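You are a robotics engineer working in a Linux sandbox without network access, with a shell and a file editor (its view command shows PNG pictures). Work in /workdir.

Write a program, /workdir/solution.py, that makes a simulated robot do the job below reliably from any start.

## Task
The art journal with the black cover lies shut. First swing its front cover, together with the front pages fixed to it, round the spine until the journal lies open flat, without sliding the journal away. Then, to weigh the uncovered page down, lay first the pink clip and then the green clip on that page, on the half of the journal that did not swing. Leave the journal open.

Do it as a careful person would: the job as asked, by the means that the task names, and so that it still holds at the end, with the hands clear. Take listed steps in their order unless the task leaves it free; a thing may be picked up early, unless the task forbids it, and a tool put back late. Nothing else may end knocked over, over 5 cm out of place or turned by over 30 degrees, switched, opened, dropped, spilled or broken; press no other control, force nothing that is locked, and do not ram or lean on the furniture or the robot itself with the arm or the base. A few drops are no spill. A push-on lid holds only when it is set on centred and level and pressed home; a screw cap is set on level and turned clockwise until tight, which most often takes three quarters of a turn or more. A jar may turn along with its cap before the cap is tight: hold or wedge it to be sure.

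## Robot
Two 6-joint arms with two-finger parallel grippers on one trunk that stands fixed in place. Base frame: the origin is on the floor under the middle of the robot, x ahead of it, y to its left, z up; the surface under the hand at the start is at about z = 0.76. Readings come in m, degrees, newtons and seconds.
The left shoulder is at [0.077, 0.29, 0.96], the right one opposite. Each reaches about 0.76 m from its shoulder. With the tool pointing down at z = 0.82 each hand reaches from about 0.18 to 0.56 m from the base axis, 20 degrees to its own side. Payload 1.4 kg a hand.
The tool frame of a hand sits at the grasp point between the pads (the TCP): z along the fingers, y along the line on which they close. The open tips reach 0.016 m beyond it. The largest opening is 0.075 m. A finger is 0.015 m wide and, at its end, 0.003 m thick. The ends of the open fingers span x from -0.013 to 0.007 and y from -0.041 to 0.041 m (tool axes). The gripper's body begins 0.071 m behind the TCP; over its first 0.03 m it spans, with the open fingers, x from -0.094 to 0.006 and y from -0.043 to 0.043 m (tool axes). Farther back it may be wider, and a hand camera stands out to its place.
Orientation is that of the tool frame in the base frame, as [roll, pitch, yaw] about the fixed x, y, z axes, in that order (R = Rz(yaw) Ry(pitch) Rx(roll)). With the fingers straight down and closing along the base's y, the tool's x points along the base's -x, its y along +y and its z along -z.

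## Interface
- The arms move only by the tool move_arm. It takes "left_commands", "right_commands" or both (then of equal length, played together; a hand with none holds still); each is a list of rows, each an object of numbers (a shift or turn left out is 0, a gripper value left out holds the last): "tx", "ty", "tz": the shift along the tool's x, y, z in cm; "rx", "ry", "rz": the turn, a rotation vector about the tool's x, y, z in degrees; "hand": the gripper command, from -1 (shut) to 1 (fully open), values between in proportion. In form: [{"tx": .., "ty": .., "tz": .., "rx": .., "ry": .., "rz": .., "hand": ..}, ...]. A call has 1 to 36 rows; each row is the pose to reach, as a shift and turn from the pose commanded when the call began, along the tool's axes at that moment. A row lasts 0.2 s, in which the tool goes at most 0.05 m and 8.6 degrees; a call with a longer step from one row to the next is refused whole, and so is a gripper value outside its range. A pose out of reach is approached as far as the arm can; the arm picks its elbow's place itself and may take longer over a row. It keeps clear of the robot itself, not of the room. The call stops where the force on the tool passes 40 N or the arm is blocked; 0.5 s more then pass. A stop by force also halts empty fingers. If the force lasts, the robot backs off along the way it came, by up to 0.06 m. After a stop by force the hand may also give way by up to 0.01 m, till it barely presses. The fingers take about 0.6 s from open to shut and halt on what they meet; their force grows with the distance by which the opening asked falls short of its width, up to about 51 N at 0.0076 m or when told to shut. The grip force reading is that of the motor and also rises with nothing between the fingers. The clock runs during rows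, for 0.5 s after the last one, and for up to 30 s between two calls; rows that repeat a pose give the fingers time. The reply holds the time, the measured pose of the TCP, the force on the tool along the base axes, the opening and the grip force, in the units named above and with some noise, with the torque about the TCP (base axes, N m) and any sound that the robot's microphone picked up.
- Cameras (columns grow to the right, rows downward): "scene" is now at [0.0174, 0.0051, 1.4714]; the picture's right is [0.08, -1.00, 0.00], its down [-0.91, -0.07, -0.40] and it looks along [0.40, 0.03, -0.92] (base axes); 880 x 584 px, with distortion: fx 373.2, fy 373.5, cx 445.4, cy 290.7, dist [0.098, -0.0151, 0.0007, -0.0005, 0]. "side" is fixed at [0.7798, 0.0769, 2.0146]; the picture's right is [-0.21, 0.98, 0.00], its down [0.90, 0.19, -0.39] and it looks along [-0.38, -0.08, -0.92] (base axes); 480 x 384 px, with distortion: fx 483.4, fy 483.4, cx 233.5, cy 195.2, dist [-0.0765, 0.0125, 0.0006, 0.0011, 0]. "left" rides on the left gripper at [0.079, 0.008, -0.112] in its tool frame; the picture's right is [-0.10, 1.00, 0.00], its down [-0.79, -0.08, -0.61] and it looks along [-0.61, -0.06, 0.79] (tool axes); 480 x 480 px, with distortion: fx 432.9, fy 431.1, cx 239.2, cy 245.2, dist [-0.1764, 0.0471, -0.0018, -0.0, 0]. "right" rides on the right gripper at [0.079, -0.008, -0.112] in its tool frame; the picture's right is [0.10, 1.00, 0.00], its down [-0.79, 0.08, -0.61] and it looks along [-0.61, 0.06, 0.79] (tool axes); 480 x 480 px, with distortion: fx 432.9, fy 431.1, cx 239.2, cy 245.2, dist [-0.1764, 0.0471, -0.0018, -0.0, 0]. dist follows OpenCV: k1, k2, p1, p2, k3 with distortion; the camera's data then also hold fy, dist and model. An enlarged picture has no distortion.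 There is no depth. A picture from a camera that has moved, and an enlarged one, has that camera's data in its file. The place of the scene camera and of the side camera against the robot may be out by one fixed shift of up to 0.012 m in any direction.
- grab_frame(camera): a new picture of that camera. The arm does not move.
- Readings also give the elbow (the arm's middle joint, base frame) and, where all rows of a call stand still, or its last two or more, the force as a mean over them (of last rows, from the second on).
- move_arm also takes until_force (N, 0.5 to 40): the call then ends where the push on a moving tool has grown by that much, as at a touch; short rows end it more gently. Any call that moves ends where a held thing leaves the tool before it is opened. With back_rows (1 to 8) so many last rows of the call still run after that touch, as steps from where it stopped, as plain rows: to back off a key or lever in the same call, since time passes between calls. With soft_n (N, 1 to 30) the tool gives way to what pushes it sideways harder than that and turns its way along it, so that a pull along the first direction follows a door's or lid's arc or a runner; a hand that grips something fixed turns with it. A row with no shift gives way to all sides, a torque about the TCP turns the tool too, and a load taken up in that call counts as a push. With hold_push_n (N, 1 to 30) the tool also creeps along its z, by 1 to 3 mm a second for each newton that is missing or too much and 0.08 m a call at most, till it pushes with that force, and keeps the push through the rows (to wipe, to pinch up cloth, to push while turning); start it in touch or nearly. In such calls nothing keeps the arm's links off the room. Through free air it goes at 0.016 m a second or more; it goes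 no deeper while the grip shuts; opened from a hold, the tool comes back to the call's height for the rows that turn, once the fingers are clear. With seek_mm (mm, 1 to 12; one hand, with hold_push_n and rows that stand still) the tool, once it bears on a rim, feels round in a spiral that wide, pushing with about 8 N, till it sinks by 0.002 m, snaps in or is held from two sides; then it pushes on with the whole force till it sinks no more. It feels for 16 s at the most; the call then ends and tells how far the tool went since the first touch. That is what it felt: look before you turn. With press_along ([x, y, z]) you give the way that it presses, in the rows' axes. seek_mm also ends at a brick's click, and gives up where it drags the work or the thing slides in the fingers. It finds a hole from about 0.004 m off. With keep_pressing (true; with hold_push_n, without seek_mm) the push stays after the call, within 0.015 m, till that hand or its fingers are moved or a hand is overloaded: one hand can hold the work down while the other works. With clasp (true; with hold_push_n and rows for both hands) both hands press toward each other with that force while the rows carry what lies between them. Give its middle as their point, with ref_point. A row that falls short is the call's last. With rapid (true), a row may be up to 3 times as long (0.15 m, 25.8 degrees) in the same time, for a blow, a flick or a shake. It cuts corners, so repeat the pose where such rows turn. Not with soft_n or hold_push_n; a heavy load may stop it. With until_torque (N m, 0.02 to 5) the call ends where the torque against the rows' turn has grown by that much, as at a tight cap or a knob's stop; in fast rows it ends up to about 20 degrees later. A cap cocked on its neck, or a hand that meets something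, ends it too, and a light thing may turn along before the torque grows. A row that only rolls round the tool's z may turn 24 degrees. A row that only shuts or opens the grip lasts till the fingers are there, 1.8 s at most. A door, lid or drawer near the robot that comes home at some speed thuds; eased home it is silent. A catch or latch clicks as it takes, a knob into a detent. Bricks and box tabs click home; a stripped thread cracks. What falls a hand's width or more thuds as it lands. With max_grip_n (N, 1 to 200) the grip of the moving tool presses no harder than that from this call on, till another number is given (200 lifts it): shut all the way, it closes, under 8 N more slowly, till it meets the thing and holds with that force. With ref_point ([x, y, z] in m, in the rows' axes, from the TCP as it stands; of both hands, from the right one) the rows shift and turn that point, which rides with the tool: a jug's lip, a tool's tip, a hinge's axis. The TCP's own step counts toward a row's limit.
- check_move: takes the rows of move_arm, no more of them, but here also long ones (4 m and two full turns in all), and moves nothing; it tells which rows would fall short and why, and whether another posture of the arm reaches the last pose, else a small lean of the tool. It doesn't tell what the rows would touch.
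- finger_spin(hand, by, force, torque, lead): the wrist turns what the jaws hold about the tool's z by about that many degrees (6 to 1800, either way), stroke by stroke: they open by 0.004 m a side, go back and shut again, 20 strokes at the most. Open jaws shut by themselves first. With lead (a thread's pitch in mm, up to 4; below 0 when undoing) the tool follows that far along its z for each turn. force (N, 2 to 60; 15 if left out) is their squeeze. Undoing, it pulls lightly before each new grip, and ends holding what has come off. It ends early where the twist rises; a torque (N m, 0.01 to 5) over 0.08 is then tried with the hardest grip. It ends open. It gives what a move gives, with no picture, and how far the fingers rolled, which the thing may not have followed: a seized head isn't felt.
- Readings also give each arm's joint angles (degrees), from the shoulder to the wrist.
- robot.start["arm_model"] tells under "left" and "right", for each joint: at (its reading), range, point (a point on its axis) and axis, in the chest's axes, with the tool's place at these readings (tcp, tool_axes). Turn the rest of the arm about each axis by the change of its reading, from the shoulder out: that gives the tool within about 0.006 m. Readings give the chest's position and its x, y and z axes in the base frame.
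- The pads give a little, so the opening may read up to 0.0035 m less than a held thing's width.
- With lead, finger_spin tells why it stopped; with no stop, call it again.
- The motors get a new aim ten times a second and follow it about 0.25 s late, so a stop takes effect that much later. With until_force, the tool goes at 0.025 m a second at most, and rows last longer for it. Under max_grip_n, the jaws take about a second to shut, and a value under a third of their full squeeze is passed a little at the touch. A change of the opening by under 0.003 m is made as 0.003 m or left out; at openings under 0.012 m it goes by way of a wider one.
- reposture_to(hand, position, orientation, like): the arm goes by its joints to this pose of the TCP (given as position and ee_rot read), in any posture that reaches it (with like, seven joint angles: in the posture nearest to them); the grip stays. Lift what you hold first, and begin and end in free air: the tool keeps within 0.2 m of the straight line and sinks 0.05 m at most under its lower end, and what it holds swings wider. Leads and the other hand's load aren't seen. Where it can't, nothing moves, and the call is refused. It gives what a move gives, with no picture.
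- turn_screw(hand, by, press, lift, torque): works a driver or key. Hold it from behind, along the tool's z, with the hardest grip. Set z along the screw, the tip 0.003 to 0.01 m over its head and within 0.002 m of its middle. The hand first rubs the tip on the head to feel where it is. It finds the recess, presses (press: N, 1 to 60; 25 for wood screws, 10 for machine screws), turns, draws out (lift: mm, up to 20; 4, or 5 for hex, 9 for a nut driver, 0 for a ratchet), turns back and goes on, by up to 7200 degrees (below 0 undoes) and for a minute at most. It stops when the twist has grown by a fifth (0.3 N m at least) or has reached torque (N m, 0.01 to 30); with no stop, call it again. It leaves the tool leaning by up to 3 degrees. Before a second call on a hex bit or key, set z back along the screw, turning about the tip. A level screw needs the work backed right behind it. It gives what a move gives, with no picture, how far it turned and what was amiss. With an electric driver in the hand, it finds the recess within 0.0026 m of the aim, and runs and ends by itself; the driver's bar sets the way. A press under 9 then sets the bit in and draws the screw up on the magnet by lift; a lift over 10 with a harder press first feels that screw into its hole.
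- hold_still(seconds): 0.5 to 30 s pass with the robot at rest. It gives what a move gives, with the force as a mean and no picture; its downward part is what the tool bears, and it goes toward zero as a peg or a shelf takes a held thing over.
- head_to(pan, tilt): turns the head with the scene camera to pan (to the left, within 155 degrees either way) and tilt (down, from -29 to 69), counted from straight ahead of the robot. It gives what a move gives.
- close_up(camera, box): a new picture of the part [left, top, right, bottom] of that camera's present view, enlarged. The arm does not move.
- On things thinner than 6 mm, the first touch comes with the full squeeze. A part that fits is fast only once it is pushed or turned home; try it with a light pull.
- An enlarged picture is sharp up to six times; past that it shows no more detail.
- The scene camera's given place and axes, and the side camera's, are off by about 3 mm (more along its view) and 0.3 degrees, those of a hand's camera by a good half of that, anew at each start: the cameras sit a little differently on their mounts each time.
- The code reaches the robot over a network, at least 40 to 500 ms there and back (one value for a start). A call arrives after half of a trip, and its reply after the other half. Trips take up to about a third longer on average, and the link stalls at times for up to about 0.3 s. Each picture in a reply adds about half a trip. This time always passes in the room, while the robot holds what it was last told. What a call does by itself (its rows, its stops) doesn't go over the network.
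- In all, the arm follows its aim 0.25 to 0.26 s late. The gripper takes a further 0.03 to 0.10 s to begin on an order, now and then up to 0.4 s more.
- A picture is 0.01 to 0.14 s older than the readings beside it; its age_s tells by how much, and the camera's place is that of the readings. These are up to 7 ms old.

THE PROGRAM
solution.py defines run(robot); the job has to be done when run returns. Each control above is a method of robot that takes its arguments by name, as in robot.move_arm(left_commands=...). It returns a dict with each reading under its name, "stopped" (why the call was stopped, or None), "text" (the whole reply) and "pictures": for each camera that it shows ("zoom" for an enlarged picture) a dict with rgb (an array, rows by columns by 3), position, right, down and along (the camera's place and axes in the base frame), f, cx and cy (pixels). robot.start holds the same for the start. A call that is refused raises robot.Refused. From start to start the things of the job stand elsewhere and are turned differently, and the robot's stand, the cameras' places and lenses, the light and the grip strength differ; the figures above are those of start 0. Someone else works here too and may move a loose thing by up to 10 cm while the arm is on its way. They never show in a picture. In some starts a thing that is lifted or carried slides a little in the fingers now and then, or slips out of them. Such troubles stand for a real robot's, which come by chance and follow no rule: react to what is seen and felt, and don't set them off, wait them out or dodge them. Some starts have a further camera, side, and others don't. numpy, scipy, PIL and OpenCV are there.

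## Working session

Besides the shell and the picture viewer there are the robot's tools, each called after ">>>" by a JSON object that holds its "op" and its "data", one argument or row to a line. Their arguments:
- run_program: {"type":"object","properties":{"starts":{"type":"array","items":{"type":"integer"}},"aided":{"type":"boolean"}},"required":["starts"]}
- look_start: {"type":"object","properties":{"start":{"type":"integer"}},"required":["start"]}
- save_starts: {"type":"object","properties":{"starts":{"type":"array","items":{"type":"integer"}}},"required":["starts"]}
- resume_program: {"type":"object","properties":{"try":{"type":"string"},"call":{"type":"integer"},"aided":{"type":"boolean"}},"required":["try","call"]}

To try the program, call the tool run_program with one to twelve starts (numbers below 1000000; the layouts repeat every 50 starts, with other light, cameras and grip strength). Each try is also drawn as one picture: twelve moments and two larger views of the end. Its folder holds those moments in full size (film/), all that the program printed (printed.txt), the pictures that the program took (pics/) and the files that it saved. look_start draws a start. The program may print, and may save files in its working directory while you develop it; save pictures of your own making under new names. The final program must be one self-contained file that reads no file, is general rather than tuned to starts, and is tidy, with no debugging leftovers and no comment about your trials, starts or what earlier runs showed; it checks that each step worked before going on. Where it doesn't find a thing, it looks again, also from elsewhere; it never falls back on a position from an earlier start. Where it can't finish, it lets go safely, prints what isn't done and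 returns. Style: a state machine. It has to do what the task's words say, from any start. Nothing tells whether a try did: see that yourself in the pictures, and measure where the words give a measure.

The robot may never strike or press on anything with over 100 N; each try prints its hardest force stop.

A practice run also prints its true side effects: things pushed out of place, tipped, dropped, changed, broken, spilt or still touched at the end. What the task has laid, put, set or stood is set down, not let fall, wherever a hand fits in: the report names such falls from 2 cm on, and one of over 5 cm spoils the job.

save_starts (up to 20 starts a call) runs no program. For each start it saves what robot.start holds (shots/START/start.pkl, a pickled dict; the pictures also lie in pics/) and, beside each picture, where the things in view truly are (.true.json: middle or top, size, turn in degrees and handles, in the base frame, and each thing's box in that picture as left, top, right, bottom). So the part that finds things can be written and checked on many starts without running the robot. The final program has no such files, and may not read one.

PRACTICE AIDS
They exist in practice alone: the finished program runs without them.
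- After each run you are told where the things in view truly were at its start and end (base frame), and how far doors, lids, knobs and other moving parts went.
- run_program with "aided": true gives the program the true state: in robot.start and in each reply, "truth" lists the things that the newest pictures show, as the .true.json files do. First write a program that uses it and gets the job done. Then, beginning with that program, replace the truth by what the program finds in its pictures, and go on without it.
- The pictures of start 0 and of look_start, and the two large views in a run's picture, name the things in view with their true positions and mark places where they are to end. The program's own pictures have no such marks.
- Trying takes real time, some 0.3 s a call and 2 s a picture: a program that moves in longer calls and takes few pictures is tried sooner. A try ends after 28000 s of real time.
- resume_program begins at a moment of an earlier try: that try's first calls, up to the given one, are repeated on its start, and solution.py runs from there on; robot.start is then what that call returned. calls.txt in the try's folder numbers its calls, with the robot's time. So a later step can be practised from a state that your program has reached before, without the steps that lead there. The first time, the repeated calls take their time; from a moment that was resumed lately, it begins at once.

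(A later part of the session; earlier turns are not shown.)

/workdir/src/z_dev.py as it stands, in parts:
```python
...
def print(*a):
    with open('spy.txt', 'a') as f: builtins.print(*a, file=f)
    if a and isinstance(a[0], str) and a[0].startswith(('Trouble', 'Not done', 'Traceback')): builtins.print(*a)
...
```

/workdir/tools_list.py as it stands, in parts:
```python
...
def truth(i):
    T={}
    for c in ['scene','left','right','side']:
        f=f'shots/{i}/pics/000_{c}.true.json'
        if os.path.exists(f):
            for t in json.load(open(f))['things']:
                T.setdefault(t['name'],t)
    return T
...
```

View /workdir/runs/021_start36/pics/000_scene.png

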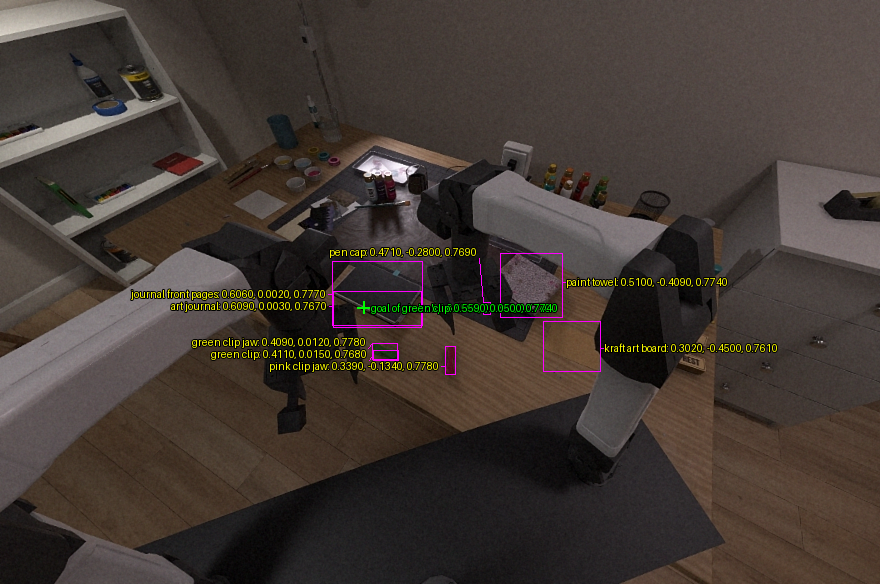

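View /workdir/runs/021_start36/pics/000_side.png

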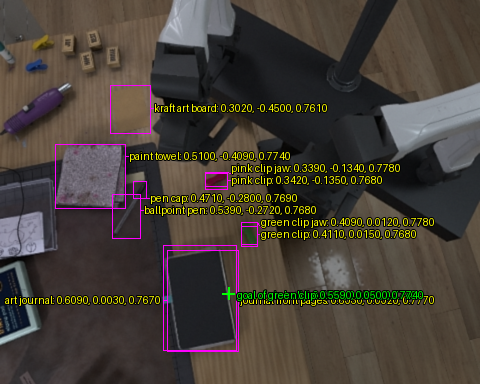

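```bash
cd /workdir && cat src/c_see.py src/d_clip.py src/z_dev.py; cat dev/lib.py dev/t2.py dev/fuzz.py dev/sum.py
```

```text
# ---------------------------------------------------------------- pictures

class Camera:
    def __init__(self, picture):
        axes = np.column_stack([picture["right"], picture["down"], picture["along"]])
        self.pose = Pose(picture["position"], Rotation.from_matrix(axes).as_matrix())
        self.matrix = np.array([[picture["f"], 0, picture["cx"]],
                                [0, picture.get("fy", picture["f"]), picture["cy"]], [0, 0, 1.0]])
        self.distortion = np.array(picture.get("dist", np.zeros(5)), float)
        self.rgb = cv2.GaussianBlur(np.asarray(picture["rgb"], np.float32), (0, 0), 0.8)
        self.size = np.array(self.rgb.shape[1::-1])
        self.hidden = np.zeros(self.rgb.shape[:2], np.uint8)

    def project(self, points):
        local = (np.reshape(points, (-1, 3)) - self.pose.p) @ self.pose.R
        x, y = np.clip(local[:, :2] / np.maximum(local[:, 2:], 1e-3), -2, 2).T
        k1, k2, p1, p2, k3 = self.distortion
        r2 = x * x + y * y
        bend = 1 + r2 * (k1 + r2 * (k2 + r2 * k3))
        bent = np.column_stack([x * bend + 2 * p1 * x * y + p2 * (r2 + 2 * x * x),
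                                y * bend + 2 * p2 * x * y + p1 * (r2 + 2 * y * y)])
        return bent * np.diag(self.matrix)[:2] + self.matrix[:2, 2]

    def rays(self, pixels):
        flat = cv2.undistortPoints(np.reshape(pixels, (-1, 1, 2)).astype(float), self.matrix, self.distortion)
        return np.column_stack([flat[:, 0], np.ones(len(flat))]) @ self.pose.R.T

    def at_height(self, pixels, z):
        rays = self.rays(pixels)
        return self.pose.p + rays * ((z - self.pose.p[2]) / np.minimum(rays[:, 2:], -1e-3))

    def pixel_size(self, point):
        """The width that a pixel covers at this point's distance."""
        return (point - self.pose.p) @ self.pose.R[:, 2] / self.matrix[0, 0]

    def shows(self, pixels):
        inside = ((pixels > 2) & (pixels < self.size - 3)).all(-1)
        return inside & (sample(self.hidden, pixels) == 0)

    def teal(self):
        return (self.rgb[..., 1:].min(2) - self.rgb[..., 0]) / (self.rgb.mean(2) + 15)


def sample(image, pixels):
    grid = np.reshape(pixels, (1, -1, 2)).astype(np.float32)
    values = cv2.remap(image, grid, None, cv2.INTER_LINEAR, borderMode=cv2.BORDER_REPLICATE)
    return values.reshape(np.shape(pixels)[:-1] + image.shape[2:])


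def blobs(mask, least):
    """The pixels (column, row) of each connected patch of a mask."""
    count, labels, stats, _ = cv2.connectedComponentsWithStats(mask.astype(np.uint8))
    return [np.argwhere(labels == n)[:, ::-1] for n in range(1, count) if stats[n, cv2.CC_STAT_AREA] >= least]


def climb(score, step):
    """The three numbers near zero that give the highest score, and that score."""
    result = minimize(lambda change: -score(change), np.zeros(3), method="Nelder-Mead",
                      options={"initial_simplex": step * np.eye(4, 3), "xatol": 0.15, "fatol": 0.002})
    return result.x, -result.fun


def tab_spots(camera):
    """The middle pixels of the teal patches that might be the tab."""
    return [patch.mean(0) for patch in blobs(camera.teal() > 0.12, 15)]


# ---------------------------------------------------------------- the journal

class Outline:
    """Points on the edges of the front cover and its tab, in the cover's frame."""

    def __init__(self):
        (spine, fore), half, top = COVER_X, HALF_LENGTH, COVER_TOP
        edges = [((spine, 0.008 - half, top), (spine, half - 0.008, top), (-1, 0, 0), 20),
                 ((fore, 0.016 - half, top), (fore, half - 0.016, top), (1, 0, 0), 20),
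                 ((spine + 0.008, -half, top), (fore - 0.016, -half, top), (0, -1, 0), 14),
                 ((spine + 0.012, half, top), (fore - 0.03, half, top), (0, 1, 0), 10),
                 ((TAB_END, TAB_Y[0] + 0.002, TAB_Z), (TAB_END, TAB_Y[1] - 0.002, TAB_Z), (1, 0, 0), 6),
                 ((TAB_END - 0.013, TAB_Y[0], TAB_Z), (TAB_END - 0.002, TAB_Y[0], TAB_Z), (0, -1, 0), 5),
                 ((TAB_END - 0.013, TAB_Y[1], TAB_Z), (TAB_END - 0.002, TAB_Y[1], TAB_Z), (0, 1, 0), 5)]
        counts = [edge[3] for edge in edges]
        self.points = np.vstack([np.linspace(a, b, count) for a, b, _, count in edges])
        self.outward = np.repeat([edge[2] for edge in edges], counts, axis=0).astype(float)
        self.edge = np.repeat(np.arange(len(edges)), counts)
        self.on_tab = self.edge >= 4

    def find_edges(self, camera, teal, pose, reach):
        """Scan outward across each edge; gives point numbers, found pixels and the edges' normals."""
        pixels = camera.project(pose(self.points))
        along = camera.project(pose(self.points + 1e-3 * np.cross(UP, self.outward))) - pixels
        along /= np.linalg.norm(along, axis=1, keepdims=True) + 1e-9
        normals = along[:, ::-1] * [1, -1]
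        scales = (normals * (camera.project(pose(self.points + 1e-3 * self.outward)) - pixels)).sum(1) * 1e3
        normals *= np.sign(scales)[:, None]
        numbers, found = [], []
        for n, on_tab in enumerate(self.on_tab):
            span = np.clip(abs(scales[n]) * (min(reach, 0.006) if on_tab else reach), 4, 80) + 3
            line = pixels[n] + np.arange(-span, span, 0.5)[:, None] * normals[n]
            shown = camera.shows(line)
            if shown.sum() < 10:
                continue
            band = line[:, None] + np.arange(-2, 3)[:, None] * along[n]
            colours, first = sample(camera.rgb, band).mean(1), int(np.argmax(shown))
            if on_tab:
                tint = sample(teal, band).mean(1)
                first = int(np.argmax(tint[:len(tint) // 2]))
                beyond = (tint < tint[first] / 2) & (tint[first] > 0.1)
            else:
                cover = colours[first:first + 6].mean(0)
                grey = np.ptp(cover) < 0.35 * cover.mean()
                beyond = grey & (np.linalg.norm(colours - cover, axis=1) > 0.3 * cover.mean() + 4)
            if not beyond[first:].any():
                continue
            slope = np.linalg.norm(np.gradient(colours, axis=0), axis=1)
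            near = max(0, first + int(np.argmax(beyond[first:])) - 3)
            peak = near + int(np.argmax(slope[near:near + 7]))
            if 3 <= peak < len(line) - 3 and shown[peak - 3:peak + 3].all():
                weights = slope[peak - 2:peak + 3] - slope[peak - 2:peak + 3].min() + 1e-6
                numbers.append(n)
                found.append(weights @ line[peak - 2:peak + 3] / weights.sum())
        return np.array(numbers, int), np.reshape(found, (-1, 2)), normals[numbers]

    def fit(self, camera, guess, doubt, reach):
        """The cover's pose near a guess, or None. doubt: how far it may shift, tip (rad) and turn (rad)."""
        teal, change = camera.teal(), np.zeros(6)
        stiffness = 0.5 / np.array([doubt[0]] * 3 + [doubt[1]] * 2 + [doubt[2]])

        def changed(change):
            return Pose.placing(TAB_MIDDLE, guess(TAB_MIDDLE) + change[:3], turn(change[3:]) @ guess.R)

        def misses(change):
            across = ((camera.project(changed(change)(self.points[numbers])) - found) * normals).sum(1)
            return np.r_[across, change * stiffness]

        for reach in (reach, 0.6 * reach, min(0.6 * reach, 0.006), 0.003, 0.002):
            numbers, found, normals = self.find_edges(camera, teal, changed(change), reach)
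            if len(numbers) < 15:
                return None
            result = least_squares(misses, change, loss="soft_l1" if reach > 0.01 else "cauchy",
                                   f_scale=max(0.7, 150 * reach), x_scale=[1e-3] * 3 + [1e-2] * 3)
            change = result.x
        good = np.bincount(self.edge[numbers[np.abs(result.fun[:-6]) < 1.2]], minlength=7)
        if good[:2].min() < 5 or good[4:].sum() < 6 or good.sum() < 0.7 * len(numbers):
            return None
        return changed(change)


OUTLINE = Outline()


def guess_journal(camera):
    """Poses of a shut journal, best first: a dark, even, grey rectangle next to a teal tab."""
    grid = np.array([(x, y, COVER_TOP) for x in np.linspace(0.01, 0.128, 8) for y in np.linspace(-0.1, 0.1, 11)])
    rim = (OUTLINE.points + 0.006 * OUTLINE.outward)[~OUTLINE.on_tab]
    guesses = []
    for spot in tab_spots(camera):
        tab = camera.at_height(spot, HINGE_Z + TAB_Z)[0]
        options = []
        for heading in range(0, 360, 3):
            pose = Pose.placing(TAB_MIDDLE, tab, turn_about(UP, heading))
            inside = sample(camera.rgb, camera.project(pose(grid)))
            cover = np.median(inside, axis=0)
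            scale = cover.mean() + 10
            uneven = np.minimum(np.linalg.norm(inside - cover, axis=1) / scale, 1).mean()
            around = sample(camera.rgb, camera.project(pose(rim))) - cover
            contrast = np.minimum(np.linalg.norm(around, axis=1) / scale, 0.8).mean()
            options.append((contrast - 2 * uneven - np.ptp(cover) / scale, pose))
        guesses.append(max(options, key=lambda option: option[0]))
    return [pose for score, pose in sorted(guesses, key=lambda guess: -guess[0]) if score > -0.3]


def sight_journal(camera, expected, doubt, reach):
    """The shut journal's pose in a hand's picture, starting from the tab nearest to its expected place."""
    tab = expected(TAB_MIDDLE)
    pixel = camera.project(tab)[0]
    for spot in sorted(tab_spots(camera), key=lambda spot: np.linalg.norm(spot - pixel))[:2]:
        swing = turn(np.cross(unit(tab - camera.pose.p), unit(camera.rays(spot)[0])))
        swung = Pose.placing(camera.pose.p, camera.pose.p, swing) @ expected
        for guess in (swung, expected.shifted(swung(TAB_MIDDLE) - tab)):
            pose = OUTLINE.fit(camera, guess, doubt, reach)
            if pose is not None:
                return pose
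    return None


def tab_angle(camera, journal):
    """How far the cover has swung, going by its tab, or None if the tab is not on its arc."""
    angles = np.arange(-5, 100)
    arc = np.array([cover_pose(journal, angle)(TAB_MIDDLE) for angle in angles])
    found = []
    for spot in tab_spots(camera):
        misses = np.linalg.norm(np.cross(arc - camera.pose.p, unit(camera.rays(spot)[0])), axis=1)
        found.append((misses.min(), angles[misses.argmin()]))
    miss, angle = min(found, default=(np.inf, None))
    return angle if miss < 0.015 else None


def spread_rim(margin):
    """Points on the four sides of the open journal, this far outside its pages."""
    x, y, along = PAGE_WIDTH + margin, HALF_LENGTH + margin, np.linspace(-0.88, 0.88, 20)
    sides = [np.column_stack([np.full(20, sign * x), along * HALF_LENGTH]) for sign in (1, -1)]
    sides += [np.column_stack([along * PAGE_WIDTH, np.full(20, sign * y)]) for sign in (1, -1)]
    flat = np.vstack(sides)
    return np.column_stack([flat, np.minimum(flat[:, 0], 0) * np.sin(np.radians(FLAT_OPEN - 180))])


def find_open_journal(camera):
    """The pose of a journal that lies open flat (a light rectangle with the tab beyond it), or None."""
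    paper = cv2.morphologyEx(camera.rgb.min(2), cv2.MORPH_CLOSE, np.ones((5, 5)))
    open_tab = turn_about([0, -1, 0], FLAT_OPEN) @ TAB_MIDDLE
    wide, narrow = ((spread_rim(-margin), spread_rim(margin)) for margin in (0.008, 0.004))

    def contrast(pose, rims):
        inside, outside = (sample(paper, camera.project(pose(rim))) for rim in rims)
        return np.clip((inside - outside) / (np.median(inside) + 10), -0.4, 0.4)

    def moved(pose, change):
        return pose @ Pose([change[0] / 1000, change[1] / 1000, 0], turn_about(UP, change[2] / 2))

    for spot in tab_spots(camera):
        tab = camera.at_height(spot, HINGE_Z + open_tab[2])[0]
        guesses = (Pose.placing(open_tab, tab, turn_about(UP, heading)) for heading in range(0, 360, 2))
        guess = max(guesses, key=lambda pose: contrast(pose, wide).mean())
        if contrast(guess, wide).mean() < 0.15:
            continue
        pose = moved(guess, climb(lambda change: contrast(moved(guess, change), narrow).mean(), 3.0)[0])
        sides = np.median(contrast(pose, narrow).reshape(4, -1), axis=1)
        if sides.min() > 0.08 and np.linalg.norm(pose(open_tab) - tab) < 0.012:
            return pose
    return None


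def journal_points(journal, is_open):
    """Points on the top of the unswung half and on the tab, for keeping the fingers off them."""
    top = 0.0 if is_open else COVER_TOP
    grid = [(x, y, top) for x in np.linspace(0, 0.138, 24) for y in np.linspace(-0.11, 0.11, 37)]
    return journal(grid if is_open else np.vstack([grid, OUTLINE.points[OUTLINE.on_tab]]))


def on_page(journal, points, margin=0.0):
    """Whether all of the points are over the unswung half, at least this far from its edges."""
    x, y, _ = journal.inverse()(np.reshape(points, (-1, 3))).T
    return bool(np.all((x > margin) & (x < PAGE_WIDTH - margin) & (np.abs(y) < HALF_LENGTH - margin)))


# ---------------------------------------------------------------- the clips

class Clip:
    """A clip lying on its lower plate or on its side. Its frame: origin beneath its middle, x to its mouth."""
    THICKNESS = 0.003
    STATIONS = np.array([-31.5, -29.5, -24, -16, -5, 6, 20, 26.5, 30.5, 32.5]) / 1000
    HALF_WIDTHS = np.array([2, 5.5, 8.3, 8.2, 6, 6.7, 10, 9, 6, 1.5]) / 1000
    ON_ITS_SIDE = Pose.placing([0, 0, 0.009], [0, 0, 0.01], turn_about([1, 0, 0], 90) @ turn_about([0, 1, 0], -11))

    def __init__(self, pose, on_its_side=False):
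        self.pose, self.on_its_side = pose, on_its_side
        rim = np.column_stack([self.STATIONS, self.HALF_WIDTHS, np.zeros(10)])
        plate = np.vstack([rim, rim[::-1] * [1, -1, 1]])
        jaw = Pose([0.001, 0, 0.0175], turn_about([0, 1, 0], 22))(plate)
        post = np.array([(-0.009, 0, 0), (-0.003, 0, 0), (-0.003, 0, 0.018), (-0.009, 0, 0.02)])
        faces = [plate + UP * 0.001, jaw, post + [0, 0.003, 0], post - [0, 0.003, 0]]
        self.faces = [self.ON_ITS_SIDE(face) for face in faces] if on_its_side else faces

    @property
    def points(self):
        return self.pose(np.vstack(self.faces))

    def draw(self, camera, pose, corner, shape):
        """The clip's silhouette at a pose, in the part of the picture that begins at a corner."""
        picture = np.zeros(shape, np.uint8)
        pixels = np.round((camera.project(pose(np.vstack(self.faces))) - corner) * 16).astype(np.int32)
        stroke = max(1, round(self.THICKNESS / camera.pixel_size(pose.p) - 1))
        for outline in np.split(pixels, np.cumsum([len(face) for face in self.faces[:-1]])):
            cv2.fillPoly(picture, [outline], 1, shift=4)
            cv2.polylines(picture, [outline], True, 1, stroke, shift=4)
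        return picture > 0

    def fit(self, camera, patch):
        """Slide and turn the clip until it covers a patch of pixels; gives their overlap (0 to 1)."""
        border = int(0.03 / camera.pixel_size(self.pose.p))
        low, high = np.maximum(patch.min(0) - border, 0), np.minimum(patch.max(0) + border, camera.size)
        visible = camera.hidden[low[1]:high[1], low[0]:high[0]] == 0
        wanted = np.zeros_like(visible)
        wanted[patch[:, 1] - low[1], patch[:, 0] - low[0]] = True

        def moved(change):
            return self.pose @ Pose([change[0] / 1000, change[1] / 1000, 0], turn_about(UP, 2 * change[2]))

        def overlap(change):
            drawn = self.draw(camera, moved(change), low, visible.shape) & visible
            return np.count_nonzero(drawn & wanted) / np.count_nonzero(drawn | wanted)

        for step in (5.0, 1.5):
            change, score = climb(overlap, step)
            self.pose = moved(change)
        return score


def clip_tint(camera, colour):
    red, green, blue = np.moveaxis(camera.rgb, 2, 0)
    if colour == "pink":
        tint = np.minimum(red - green, 3 * (blue - green)) / 2.5
    else:
        tint = green - np.maximum(red, blue)
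    return tint / (camera.rgb.mean(2) + 15)


def find_clip(camera, colour, journal):
    """The clip of this colour in a picture, or None."""
    tint = clip_tint(camera, colour) * (camera.hidden == 0)
    coloured = cv2.morphologyEx((tint > CLIP_TINTS[colour]).astype(np.uint8), cv2.MORPH_CLOSE, np.ones((5, 5)))
    found = []
    for patch in blobs(coloured & (camera.hidden == 0), 60):
        ground = camera.at_height(patch[::len(patch) // 400 + 1], DESK_Z + 0.012)
        floor = HINGE_Z if on_page(journal, ground.mean(0)) else DESK_Z
        ground = camera.at_height(patch[::len(patch) // 400 + 1], floor + 0.012)
        middle = np.r_[ground.mean(0)[:2], floor]
        within = all(low < value < high for value, (low, high) in zip(middle, WORK_AREA))
        area = len(patch) * camera.pixel_size(middle) ** 2
        if not within or not 3e-4 < area < 3e-3 or np.percentile(tint[patch[:, 1], patch[:, 0]], 85) < 0.22:
            continue
        axis = heading_of(np.linalg.eigh(np.cov(ground[:, :2].T))[1][:, 1])
        for on_its_side in (False, True):
            for heading in (axis, axis + 180):
                clip = Clip(Pose(middle, turn_about(UP, heading)), on_its_side)
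                found.append((clip.fit(camera, patch) - 0.03 * on_its_side, clip))
    score, clip = max(found, key=lambda entry: entry[0], default=(0, None))
    return clip if score > 0.6 else None

import pickle, traceback, re, builtins
def print(*a):
    with open('spy.txt', 'a') as f: builtins.print(*a, file=f)
    if a and isinstance(a[0], str) and a[0].startswith(('Trouble', 'Not done', 'Traceback')): builtins.print(*a)
class Spy:
    def __init__(s, robot):
        s.r = robot; s.start = robot.start; s.Refused = robot.Refused; s.log = [('start', {}, robot.start)]; s.n = 0; s.old = {}; s.T = {}; s.t = 0
    def changed(s, name, v):
        o = s.old.get(name)
        if o is None: return True
        if 'clip' in name: return np.linalg.norm(np.subtract(o[0], v[0])) > 0.004 or abs(o[1] - v[1]) > 6 or abs(o[2] - v[2]) > 4
        if 'front' in name: return abs(o[0] - v[0]) > 2 or np.linalg.norm(np.subtract(o[1], v[1])) > 0.002
        return o != v
    def __getattr__(s, name):
        def call(**kw):
            r = getattr(s.r, name)(**kw); s.n += 1
            s.log.append((name, kw, r)); s.t = r.get('time', s.t)
            if r.get('stopped'): print('  #', s.n, 'STOP', r['stopped'])
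            for l in r['text'].split('\n'):
                if not re.match(r'(left|right|time|chest|head|taken|[\d.]+ times|$)', l): print('  #', s.n, 'TEXT', l[:200])
            if 'truth' in r:
                for t in r.get('truth', []):
                    s.T[t['name']] = t
                    if t['name'] in ('journal front pages', 'written journal page', 'blank journal page'): v = (t['now'], t['pivot']) if 'front' in t['name'] else round(t['now'])
                    elif t['name'] in ('pink clip', 'green clip'): v = (t['centre'], t['yaw'], t['tilt'])
                    else: continue
                    if v == 0 and t['name'] not in s.old: continue
                    if s.changed(t['name'], v) and (r.get('pictures') or 'journal' in t['name'] or r.get('stopped')): print('  #', s.n, t['name'].split()[0], v); s.old[t['name']] = v
            return r
        return call
def mm(v): return np.round(np.asarray(v) * 1000, 1)
def run(robot):
    spy = Spy(robot)
    def wrap(name):
        f = getattr(Job, name)
        def g(self, *a):
            print(f'[{spy.n} t{spy.t:.0f}] {name}')
            r = f(self, *a)
            if name == 'calibrate':
                for h in (self.left, self.right): print('  cal', np.degrees(h.errors[:6]).round(1), mm(h.errors[6:]))
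            if name == 'plan_opening': print('  skew', self.skew, self.slant)
            if name == 'plan_move': print('  move', self.colour, self.lean, mm(self.journal.inverse()(self.spot)))
            if name in ('hook', 'lift'): print('  tip', mm(self.near_journal.inverse()(self.right.pose(HOOK_TIP))), 'tabshift', mm(self.journal.inverse()(self.near_journal(TAB_MIDDLE)) - TAB_MIDDLE), self.angle)
            if name == 'lift' and PEEK: self.left.look()
            if name == 'pick':
                c = self.clips[self.colour]; t = spy.T.get(self.colour + ' clip')
                print('  width', self.right.width, 'tip in clip', mm(c.pose.inverse()(self.right.pose([TIP_X + 0.003, 0, TIP_Z]))), 'side', c.on_its_side, 'err', t and mm(c.pose.p - t['centre'])[:2])
                if PEEK: self.right.look()
            return r
        g.__name__ = name
        setattr(Job, name, g)
    for name in 'survey calibrate plan_opening hook lift take_over lay_open plan_move pick carry free_left lower_cover put_down back_off search'.split(): wrap(name)
    lg = Job.let_go
    def let_go(self):
        print('  release: width', self.right.width, 'tip z', mm(self.right.pose([TIP_X + 0.003, 0, TIP_Z])[2] - HINGE_Z))
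        if PEEK: self.right.look()
        return lg(self)
    Job.let_go = let_go
    try: Job(spy).run()
    except Exception: print(traceback.format_exc())
    pickle.dump(spy.log, open('log.pkl', 'wb'))
PEEK = True
import pickle,sys,json,types,time,glob
for _f in ('a_geom','b_arm','c_see','d_clip','e_job'): exec(open(f'/workdir/src/{_f}.py').read())
from tools_list import truth
exec(open('dev/lib.py').read())
for i in range(30):
    s=pickle.load(open(f'shots/{i}/start.pkl','rb')); T=truth(i); J=Pose(T['journal front pages']['pivot'],turn_about(UP,T['art journal']['yaw']))
    j=Job(types.SimpleNamespace(start=s)); j.journal=J
    j.clips={n:Clip(Pose(np.r_[T[n+' clip']['centre'][:2],DESK_Z],turn_about(UP,T[n+' clip']['yaw']))) for n in CLIP_TINTS}
    t0=time.time(); o=f'{i} '
    try: r=j.plan_opening(); o+=f'{r.__name__} {j.skew} {j.slant} {j.colour}'
    except Trouble as t: o+=str(t)
    o+=' views %d %d'%tuple(len(list(h.viewpoints(J([0.07,0,0]),J.heading+np.array(t)))) for h,t in ((j.left,(90,130,60,160)),(j.right,(180,140,210,110))))
    j.is_open=True
    for n in CLIP_TINTS:
        j.colour=n; j.spots=[J([x, y, 0]) for x in (0.082, 0.07) for y in (0.04, -0.04, 0.065, -0.065)]
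        try:
            j.plan_move(); _,g,op=j.choose_grasp(j.clips[n],j.lean)
            room=clearance([g],op,np.vstack([journal_points(J,True)]+[c.points for c in j.other_clips()]))
            o+=f' | {n} lean {j.lean} op {op} room {room*1000:.0f} spot {(J.inverse()(j.spot)[:2]*1000).round()}'
            j.clips[n]=Clip(Pose(j.spot,np.eye(3)))
        except Trouble as t: o+=str(t)
    print(o,round(time.time()-t0,1))
exec(open('/workdir/dev/lib.py').read())
from multiprocessing import Pool
S={i:pickle.load(open(f'shots/{i}/start.pkl','rb')) for i in range(30)}
TT={i:truth(i) for i in range(30)}
def one(k):
    rng=np.random.default_rng(k); i=k%30; s=S[i]; T=TT[i]
    J=Pose(T['journal front pages']['pivot'],turn_about(UP,T['art journal']['yaw']))
    j=Job(types.SimpleNamespace(start=s)); j.journal=J; rec=[]
    for h in (j.left,j.right):
        h.errors=np.r_[np.radians(rng.normal(size=6)*[.7,.5,.4,2.2,1.3,2.3]),rng.normal(size=3)*[.009,.006,.001]]
        def send(c,h=h,**o):
            h.command=c[-1]; h.joints=c[-1]; h.width=max(0.017,h.opening)
            rec.extend((h.pose_at(q),h.width) for q in c)
        h.send=send; h.look=lambda:None; h.park()
    src=TT[rng.integers(30)]; Js=Pose(src['journal front pages']['pivot'],J.R)
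    P={n:J(Js.inverse()(np.r_[src[n+' clip']['centre'][:2],DESK_Z])) for n in CLIP_TINTS}
    col=list(CLIP_TINTS)[k%2]; other=list(CLIP_TINTS)[1-k%2]
    for _ in range(100):
        p=P[col]+level(rng.uniform(0,360))*rng.uniform(0.05,0.1); q=J.inverse()(p)
        if q[1]>-0.12 and (q[0]>0.165 or abs(q[1])>0.14) and np.linalg.norm(p-P[other])>0.05: break
    P[col]=p
    j.clips={n:Clip(Pose(P[n],turn_about(UP,rng.uniform(0,360)))) for n in CLIP_TINTS}
    j.is_open=True; j.colour=col; j.spots=[J([x, y, 0]) for x in (0.082, 0.07) for y in (0.04, -0.04, 0.065, -0.065)]
    if col=='green': j.clips['pink']=Clip(Pose(j.spots[0],turn_about(UP,30)))
    globals()['find_clip']=lambda cam,c,jj: j.clips[c]
    st='plan'
    try:
        j.plan_move(); rec.clear(); st='pick'; j.pick(); n1=len(rec); st='carry'; j.carry(); j.let_go(); n2=len(rec); j.right.park()
    except Trouble as t: return f'{k} {st} {t} clip {p.round(3)} {j.clips[col].pose.heading:.0f} J {q.round(3)} lean {j.lean}'
    pts=np.vstack([journal_points(J,True)]+[c.points for c in j.other_clips()])
    cl=[clearance([p],w,pts) for p,w in rec]
    low=min(p(np.vstack(gripper_parts(w)[2:]+(CAMERA_BOX,)))[:,2].min() for p,w in rec)-DESK_Z
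    m=int(np.argmin(cl))
    if cl[m]<0.0 and not (n2-25<m<n2 and cl[m]>-0.006) or low<0.012: return f'{k} clearance {cl[m]*1000:.0f} at {m} of {n1},{n2},{len(rec)} low {low*1000:.0f} lean {j.lean} J {q.round(3)}'
if __name__=='__main__':
    with Pool(2) as pool:
        R=pool.map(one,eval(sys.argv[1]))
    for r in R:
        if r: print(r)
exec(open('/workdir/dev/lib.py').read())
import re
for f in sorted(glob.glob(f'runs/{sys.argv[1]}*/log.pkl')):
    log=pickle.load(open(f,'rb')); T={}; first={}
    for name,kw,rep in log:
        for t in rep.get('truth',[]) or []:
            T[t['name']]=t; first.setdefault(t['name'],t)
    J=Pose(T['journal front pages']['pivot'],turn_about(UP,T['art journal']['yaw']))
    spy=open(f.replace('log.pkl','spy.txt')).read()
    rel=re.findall(r'tip z (\S+)',spy); tips=re.findall(r'tip in clip \[([^\]]*)\]',spy)
    print(f[5:-8],'slide',np.round(np.linalg.norm(np.subtract(T['art journal']['centre'],first['art journal']['centre']))*1000),[((J.inverse()(T[n+' clip']['centre'])*1000).round().astype(int).tolist(),T[n+' clip']['tilt']) for n in CLIP_TINTS],'rel',rel,'tips',[' '.join(t.split()) for t in tips],'hook',re.findall(r'  tip \[([^\]]*)\]',spy)[:1],'Trouble',spy.count('Trouble'))
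```

>>> {"op": "save_starts", "data": {
  "starts": [30,31,32,33,34,35,36,37,38,39,86,136]
}}

```text
shots/30: start.pkl, pics/000_scene.true.json, pics/000_right.true.json, pics/000_left.true.json, pics/000_side.true.json
shots/31: start.pkl, pics/000_scene.true.json, pics/000_right.true.json, pics/000_left.true.json, pics/000_side.true.json
shots/32: start.pkl, pics/000_scene.true.json, pics/000_right.true.json, pics/000_left.true.json, pics/000_side.true.json
shots/33: start.pkl, pics/000_scene.true.json, pics/000_right.true.json, pics/000_left.true.json, pics/000_side.true.json
shots/34: start.pkl, pics/000_scene.true.json, pics/000_right.true.json, pics/000_left.true.json, pics/000_side.true.json
shots/35: start.pkl, pics/000_scene.true.json, pics/000_right.true.json, pics/000_left.true.json, pics/000_side.true.json
shots/36: start.pkl, pics/000_scene.true.json, pics/000_right.true.json, pics/000_left.true.json, pics/000_side.true.json
shots/37: start.pkl, pics/000_scene.true.json, pics/000_right.true.json, pics/000_left.true.json, pics/000_side.true.json
shots/38: start.pkl, pics/000_scene.true.json, pics/000_right.true.json, pics/000_left.true.json, pics/000_side.true.json
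shots/39: start.pkl, pics/000_scene.true.json, pics/000_right.true.json, pics/000_left.true.json, pics/000_side.true.json
shots/86: start.pkl, pics/000_scene.true.json, pics/000_right.true.json, pics/000_left.true.json, pics/000_side.true.json
shots/136: start.pkl, pics/000_scene.true.json, pics/000_right.true.json, pics/000_left.true.json, pics/000_side.true.json
```

```bash
cd /workdir && cat > dev/t14.py <<'E'
exec(open('/workdir/dev/lib.py').read())
from PIL import Image
for i in list(range(0,40))+[86,136]:
    T=truth(i)
    j=T['art journal']; f=T['journal front pages']
    print(i,'J',j['centre'],j['yaw'],'pivot',f.get('pivot'),'pink',T.get('pink clip',{}).get('centre'),'green',T.get('green clip',{}).get('centre'), 'side' in pickle.load(open(f'shots/{i}/start.pkl','rb'))['pictures'])
print(json.dumps(truth(36),indent=0)[:3500].replace('\n',' '))
ims=[]
for i in (36,35):
    s=pickle.load(open(f'shots/{i}/start.pkl','rb'))
    if 'side' in s['pictures']: ims.append(cv2.resize(np.asarray(s['pictures']['side']['rgb'],np.uint8),None,fx=2,fy=2,interpolation=cv2.INTER_CUBIC))
Image.fromarray(np.clip(np.hstack(ims)*1.5,0,255).astype(np.uint8)).save('v/a.png')
E
python dev/t14.py; cat tools_list.py
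```

```text
0 J [0.51, 0.033, 0.767] -134.0 pivot [0.556, 0.084, 0.774] pink [0.316, -0.235, 0.768] green [0.298, -0.018, 0.768] True
1 J [0.604, 0.006, 0.767] -135.0 pivot [0.65, 0.057, 0.774] pink [0.532, -0.152, 0.768] green [0.438, -0.199, 0.768] True
2 J [0.568, -0.029, 0.767] -135.0 pivot [0.615, 0.021, 0.774] pink [0.438, -0.225, 0.768] green [0.46, -0.098, 0.768] True
3 J [0.568, -0.029, 0.767] -135.0 pivot [0.615, 0.021, 0.774] pink [0.377, -0.211, 0.768] green [0.466, -0.225, 0.768] True
4 J [0.498, -0.029, 0.767] -135.0 pivot [0.544, 0.021, 0.774] pink [0.276, -0.105, 0.768] green [0.463, -0.158, 0.768] True
5 J [0.498, 0.042, 0.767] -135.0 pivot [0.544, 0.092, 0.774] pink [0.407, -0.148, 0.768] green [0.351, -0.151, 0.768] True
6 J [0.604, 0.007, 0.767] -135.0 pivot [0.65, 0.057, 0.774] pink [0.371, -0.222, 0.768] green [0.411, -0.085, 0.768] True
7 J [0.568, 0.042, 0.767] -135.0 pivot [0.615, 0.092, 0.774] pink [0.385, -0.037, 0.768] green [0.476, -0.148, 0.768] True
8 J [0.533, 0.007, 0.767] -135.0 pivot [0.58, 0.057, 0.774] pink [0.431, -0.218, 0.768] green [0.338, -0.114, 0.768] True
9 J [0.533, 0.006, 0.767] -135.0 pivot [0.58, 0.057, 0.774] pink [0.334, -0.024, 0.768] green [0.484, -0.082, 0.768] True
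10 J [0.538, 0.036, 0.767] -133.0 pivot [0.583, 0.087, 0.774] pink [0.313, -0.139, 0.768] green [0.391, -0.02, 0.768] True
11 J [0.498, -0.029, 0.767] -135.0 pivot [0.544, 0.021, 0.774] pink [0.32, -0.057, 0.768] green [0.371, -0.224, 0.768] True
12 J [0.498, 0.042, 0.767] -135.0 pivot [0.544, 0.092, 0.774] pink [0.26, -0.119, 0.768] green [0.334, -0.12, 0.768] True
13 J [0.498, -0.029, 0.767] -135.0 pivot [0.544, 0.021, 0.774] pink [0.306, -0.195, 0.768] green [0.385, -0.139, 0.768] True
14 J [0.533, 0.007, 0.767] -135.0 pivot [0.58, 0.057, 0.774] pink [0.447, -0.157, 0.768] green [0.363, -0.041, 0.768] True
15 J [0.568, -0.029, 0.767] -135.0 pivot [0.615, 0.021, 0.774] pink [0.342, -0.264, 0.768] green [0.406, -0.172, 0.768] True
16 J [0.561, -0.004, 0.767] -135.0 pivot [0.607, 0.047, 0.774] pink [0.309, -0.172, 0.768] green [0.432, -0.056, 0.768] True
17 J [0.568, -0.029, 0.767] -135.0 pivot [0.615, 0.021, 0.774] pink [0.519, -0.189, 0.77] green [0.443, -0.18, 0.768] True
18 J [0.533, 0.007, 0.767] -135.0 pivot [0.58, 0.057, 0.774] pink [0.371, -0.032, 0.768] green [0.347, -0.167, 0.768] True
19 J [0.538, -0.043, 0.765] -132.0 pivot [0.582, 0.009, 0.772] pink [0.436, -0.167, 0.768] green [0.348, -0.112, 0.768] True
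20 J [0.533, -0.064, 0.767] -135.0 pivot [0.58, -0.014, 0.774] pink [0.3, -0.148, 0.768] green [0.371, -0.141, 0.768] True
21 J [0.462, 0.007, 0.767] -135.0 pivot [0.509, 0.057, 0.774] pink [0.292, -0.115, 0.768] green [0.317, -0.003, 0.768] True
22 J [0.533, 0.007, 0.767] -135.0 pivot [0.58, 0.057, 0.774] pink [0.458, -0.088, 0.768] green [0.403, -0.037, 0.768] True
23 J [0.568, 0.042, 0.767] -135.0 pivot [0.615, 0.092, 0.774] pink [0.339, -0.093, 0.768] green [0.532, -0.076, 0.768] True
24 J [0.498, -0.029, 0.767] -135.0 pivot [0.544, 0.021, 0.774] pink [0.316, -0.226, 0.768] green [0.368, -0.088, 0.768] True
25 J [0.533, 0.007, 0.767] -135.0 pivot [0.58, 0.057, 0.774] pink [0.4, -0.101, 0.768] green [0.487, -0.158, 0.768] True
26 J [0.568, 0.042, 0.767] -135.0 pivot [0.615, 0.092, 0.774] pink [0.313, -0.127, 0.768] green [0.413, -0.172, 0.768] True
27 J [0.533, 0.006, 0.767] -135.0 pivot [0.58, 0.057, 0.774] pink [0.407, -0.095, 0.768] green [0.501, -0.127, 0.768] True
28 J [0.533, -0.064, 0.767] -135.0 pivot [0.58, -0.014, 0.774] pink [0.337, -0.201, 0.768] green [0.458, -0.191, 0.768] True
29 J [0.568, 0.042, 0.767] -135.0 pivot [0.615, 0.092, 0.774] pink [0.394, -0.102, 0.768] green [0.446, -0.02, 0.768] True
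30 J [0.533, 0.007, 0.767] -135.0 pivot [0.58, 0.057, 0.774] pink [0.387, -0.009, 0.768] green [0.356, -0.18, 0.768] True
31 J [0.533, 0.006, 0.767] -135.0 pivot [0.58, 0.057, 0.774] pink [0.319, -0.078, 0.768] green [0.428, -0.192, 0.768] True
32 J [0.533, 0.007, 0.767] -135.0 pivot [0.58, 0.057, 0.774] pink [0.413, -0.205, 0.768] green [0.341, -0.042, 0.768] True
33 J [0.533, 0.007, 0.767] -135.0 pivot [0.58, 0.057, 0.774] pink [0.388, -0.225, 0.768] green [0.361, -0.03, 0.768] True
34 J [0.498, 0.042, 0.767] -135.0 pivot [0.544, 0.092, 0.774] pink [0.275, -0.029, 0.768] green [0.427, -0.127, 0.768] True
35 J [0.57, 0.007, 0.767] -135.0 pivot [0.617, 0.057, 0.774] pink [0.355, -0.215, 0.768] green [0.45, -0.086, 0.768] True
36 J [0.609, 0.003, 0.767] -46.0 pivot [0.559, 0.051, 0.772] pink [0.342, -0.135, 0.768] green [0.411, 0.015, 0.768] True
37 J [0.498, 0.042, 0.767] -135.0 pivot [0.544, 0.092, 0.774] pink [0.46, -0.102, 0.768] green [0.371, -0.199, 0.768] True
38 J [0.462, 0.007, 0.767] -135.0 pivot [0.509, 0.057, 0.774] pink [0.285, -0.262, 0.768] green [0.258, -0.073, 0.768] True
39 J [0.568, -0.006, 0.767] -138.0 pivot [0.617, 0.042, 0.774] pink [0.386, -0.131, 0.768] green [0.483, -0.117, 0.768] True
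86 J [0.609, 0.003, 0.767] -46.0 pivot [0.559, 0.05, 0.772] pink [0.342, -0.135, 0.768] green [0.411, 0.015, 0.768] True
136 J [0.609, 0.003, 0.767] -46.0 pivot [0.559, 0.05, 0.772] pink [0.342, -0.135, 0.768] green [0.411, 0.015, 0.768] True
{ "journal front pages": { "name": "journal front pages", "centre": [ 0.606, 0.002, 0.777 ], "handles": [ [ 0.616, -0.08, 0.779 ] ], "moves": "turns", "axis": [ -0.72, -0.7, 0.0 ], "pivot": [ 0.559, 0.051, 0.772 ], "now": -0.0, "shut_open": [ 0.0, 183.0 ], "box": [ 332, 261, 422, 325 ] }, "pink clip": { "name": "pink clip", "centre": [ 0.342, -0.135, 0.768 ], "size": [ 0.062, 0.018, 0.016 ], "yaw": 159.0, "tilt": 0, "foot_top_z": [ 0.76, 0.776 ] }, "art journal": { "name": "art journal", "centre": [ 0.609, 0.003, 0.767 ], "size": [ 0.137, 0.22, 0.011 ], "yaw": -46.0, "tilt": 1, "foot_top_z": [ 0.76, 0.774 ], "box": [ 333, 291, 421, 327 ] }, "green clip": { "name": "green clip", "centre": [ 0.411, 0.015, 0.768 ], "size": [ 0.062, 0.018, 0.016 ], "yaw": -123.0, "tilt": 0, "foot_top_z": [ 0.76, 0.776 ], "box": [ 373, 350, 398, 360 ] }, "pink clip jaw": { "name": "pink clip jaw", "centre": [ 0.339, -0.134, 0.778 ], "handles": [ [ 0.36, -0.142, 0.79 ] ], "moves": "turns", "axis": [ 0.37, 0.93, 0.0 ], "pivot": [ 0.347, -0.137, 0.775 ], "now": -0.0, "shut_open": [ 0.0, 34.0 ], "box": [ 445, 346, 455, 374 ] }, "green clip jaw": { "name": "green clip jaw", "centre": [ 0.409, 0.012, 0.778 ], "handles": [ [ 0.422, 0.032, 0.79 ] ], "moves": "turns", "axis": [ -0.84, 0.54, 0.0 ], "pivot": [ 0.414, 0.02, 0.775 ], "now": -0.0, "shut_open": [ 0.0, 34.0 ], "box": [ 372, 343, 397, 359 ] }, "pen cap": { "name": "pen cap", "centre": [ 0.471, -0.28, 0.769 ], "size": [ 0.011, 0.013, 0.049 ], "yaw": -175.0, "tilt": 89, "foot_top_z": [ 0.763, 0.775 ], "box":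 [ 483, 302, 490, 314 ] }, "ballpoint pen": { "name": "ballpoint pen", "centre": [ 0.539, -0.272, 0.768 ], "size": [ 0.007, 0.008, 0.144 ], "yaw": -175.0, "tilt": 89, "foot_top_z": [ 0.763, 0.773 ] }, "kraft art board": { "name": "kraft art board", "centre": [ 0.302, -0.45, 0.761 ], "size": [ 0.09, 0.13, 0.001 ], "yaw": -42.0, "tilt": 0, "foot_top_z": [ 0.76, 0.761 ], "box": [ 543, 321, 600, 371 ] }, "paint towel": { "name": "paint towel", "centre": [ 0.51, -0.409, 0.774 ], "corners": [ [ 0.62, -0.438, 0.772 ], [ 0.541, -0.301, 0.766 ], [ 0.404, -0.384, 0.788 ], [ 0.482, -0.515, 0.765 ] ], "top_z": 0.798, "own_corners": [ [ 0.541, -0.301, 0.766 ], [ 0.53, -0.304, 0.772 ], [ 0.519, -0.296, 0.776 ], [ 0.544, -0.306, 0.783 ] ], "lies_open": 0.27, "box": [ 500, 253, 562, 317 ] }, "written journal page": { "name": "written journal page", "centre": [ 0.606, 0.003, 0.773 ], "handles": [ [ 0.601, -0.093, 0.775 ] ], "moves": "turns", "axis": [ -0.72, -0.7, 0.0 ], "pivot": [ 0.559, 0.051, 0.772 ], "now": -0.0, "shut_open": [ 0.0, 181.0 ] }, "blank journal page": { "name": "blank journal page", "centre": [ 0.606, 0.003, 0.773 ], "handles": [ [ 0.601, -0.093, 0.775 ] ], "moves": "turns", "axis": [ -0.72, -0.7, 0.0 ], "pivot": [ 0.559, 0.051, 0.772 ], "now": -0.0, "shut_open": [ 0.0, 181.0 ] } }
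import json,pickle,sys,glob,os
import numpy as np
def truth(i):
    T={}
    for c in ['scene','left','right','side']:
        f=f'shots/{i}/pics/000_{c}.true.json'
        if os.path.exists(f):
            for t in json.load(open(f))['things']:
                T.setdefault(t['name'],t)
    return T
if __name__=='__main__':
  for i in range(50):
    if not os.path.exists(f'shots/{i}'): continue
    T=truth(i); s=pickle.load(open(f'shots/{i}/start.pkl','rb'))
    j=T['art journal'];f=T['journal front pages'];p=T['pink clip'];g=T['green clip']
    print(i,'J',j['centre'],j['size'],j['yaw'],'P',p['centre'],p['yaw'],p['size'],'G',g['centre'],g['yaw'],g['size'],list(s['pictures']),s['head pan, tilt'], s['pictures']['scene']['position'])
```

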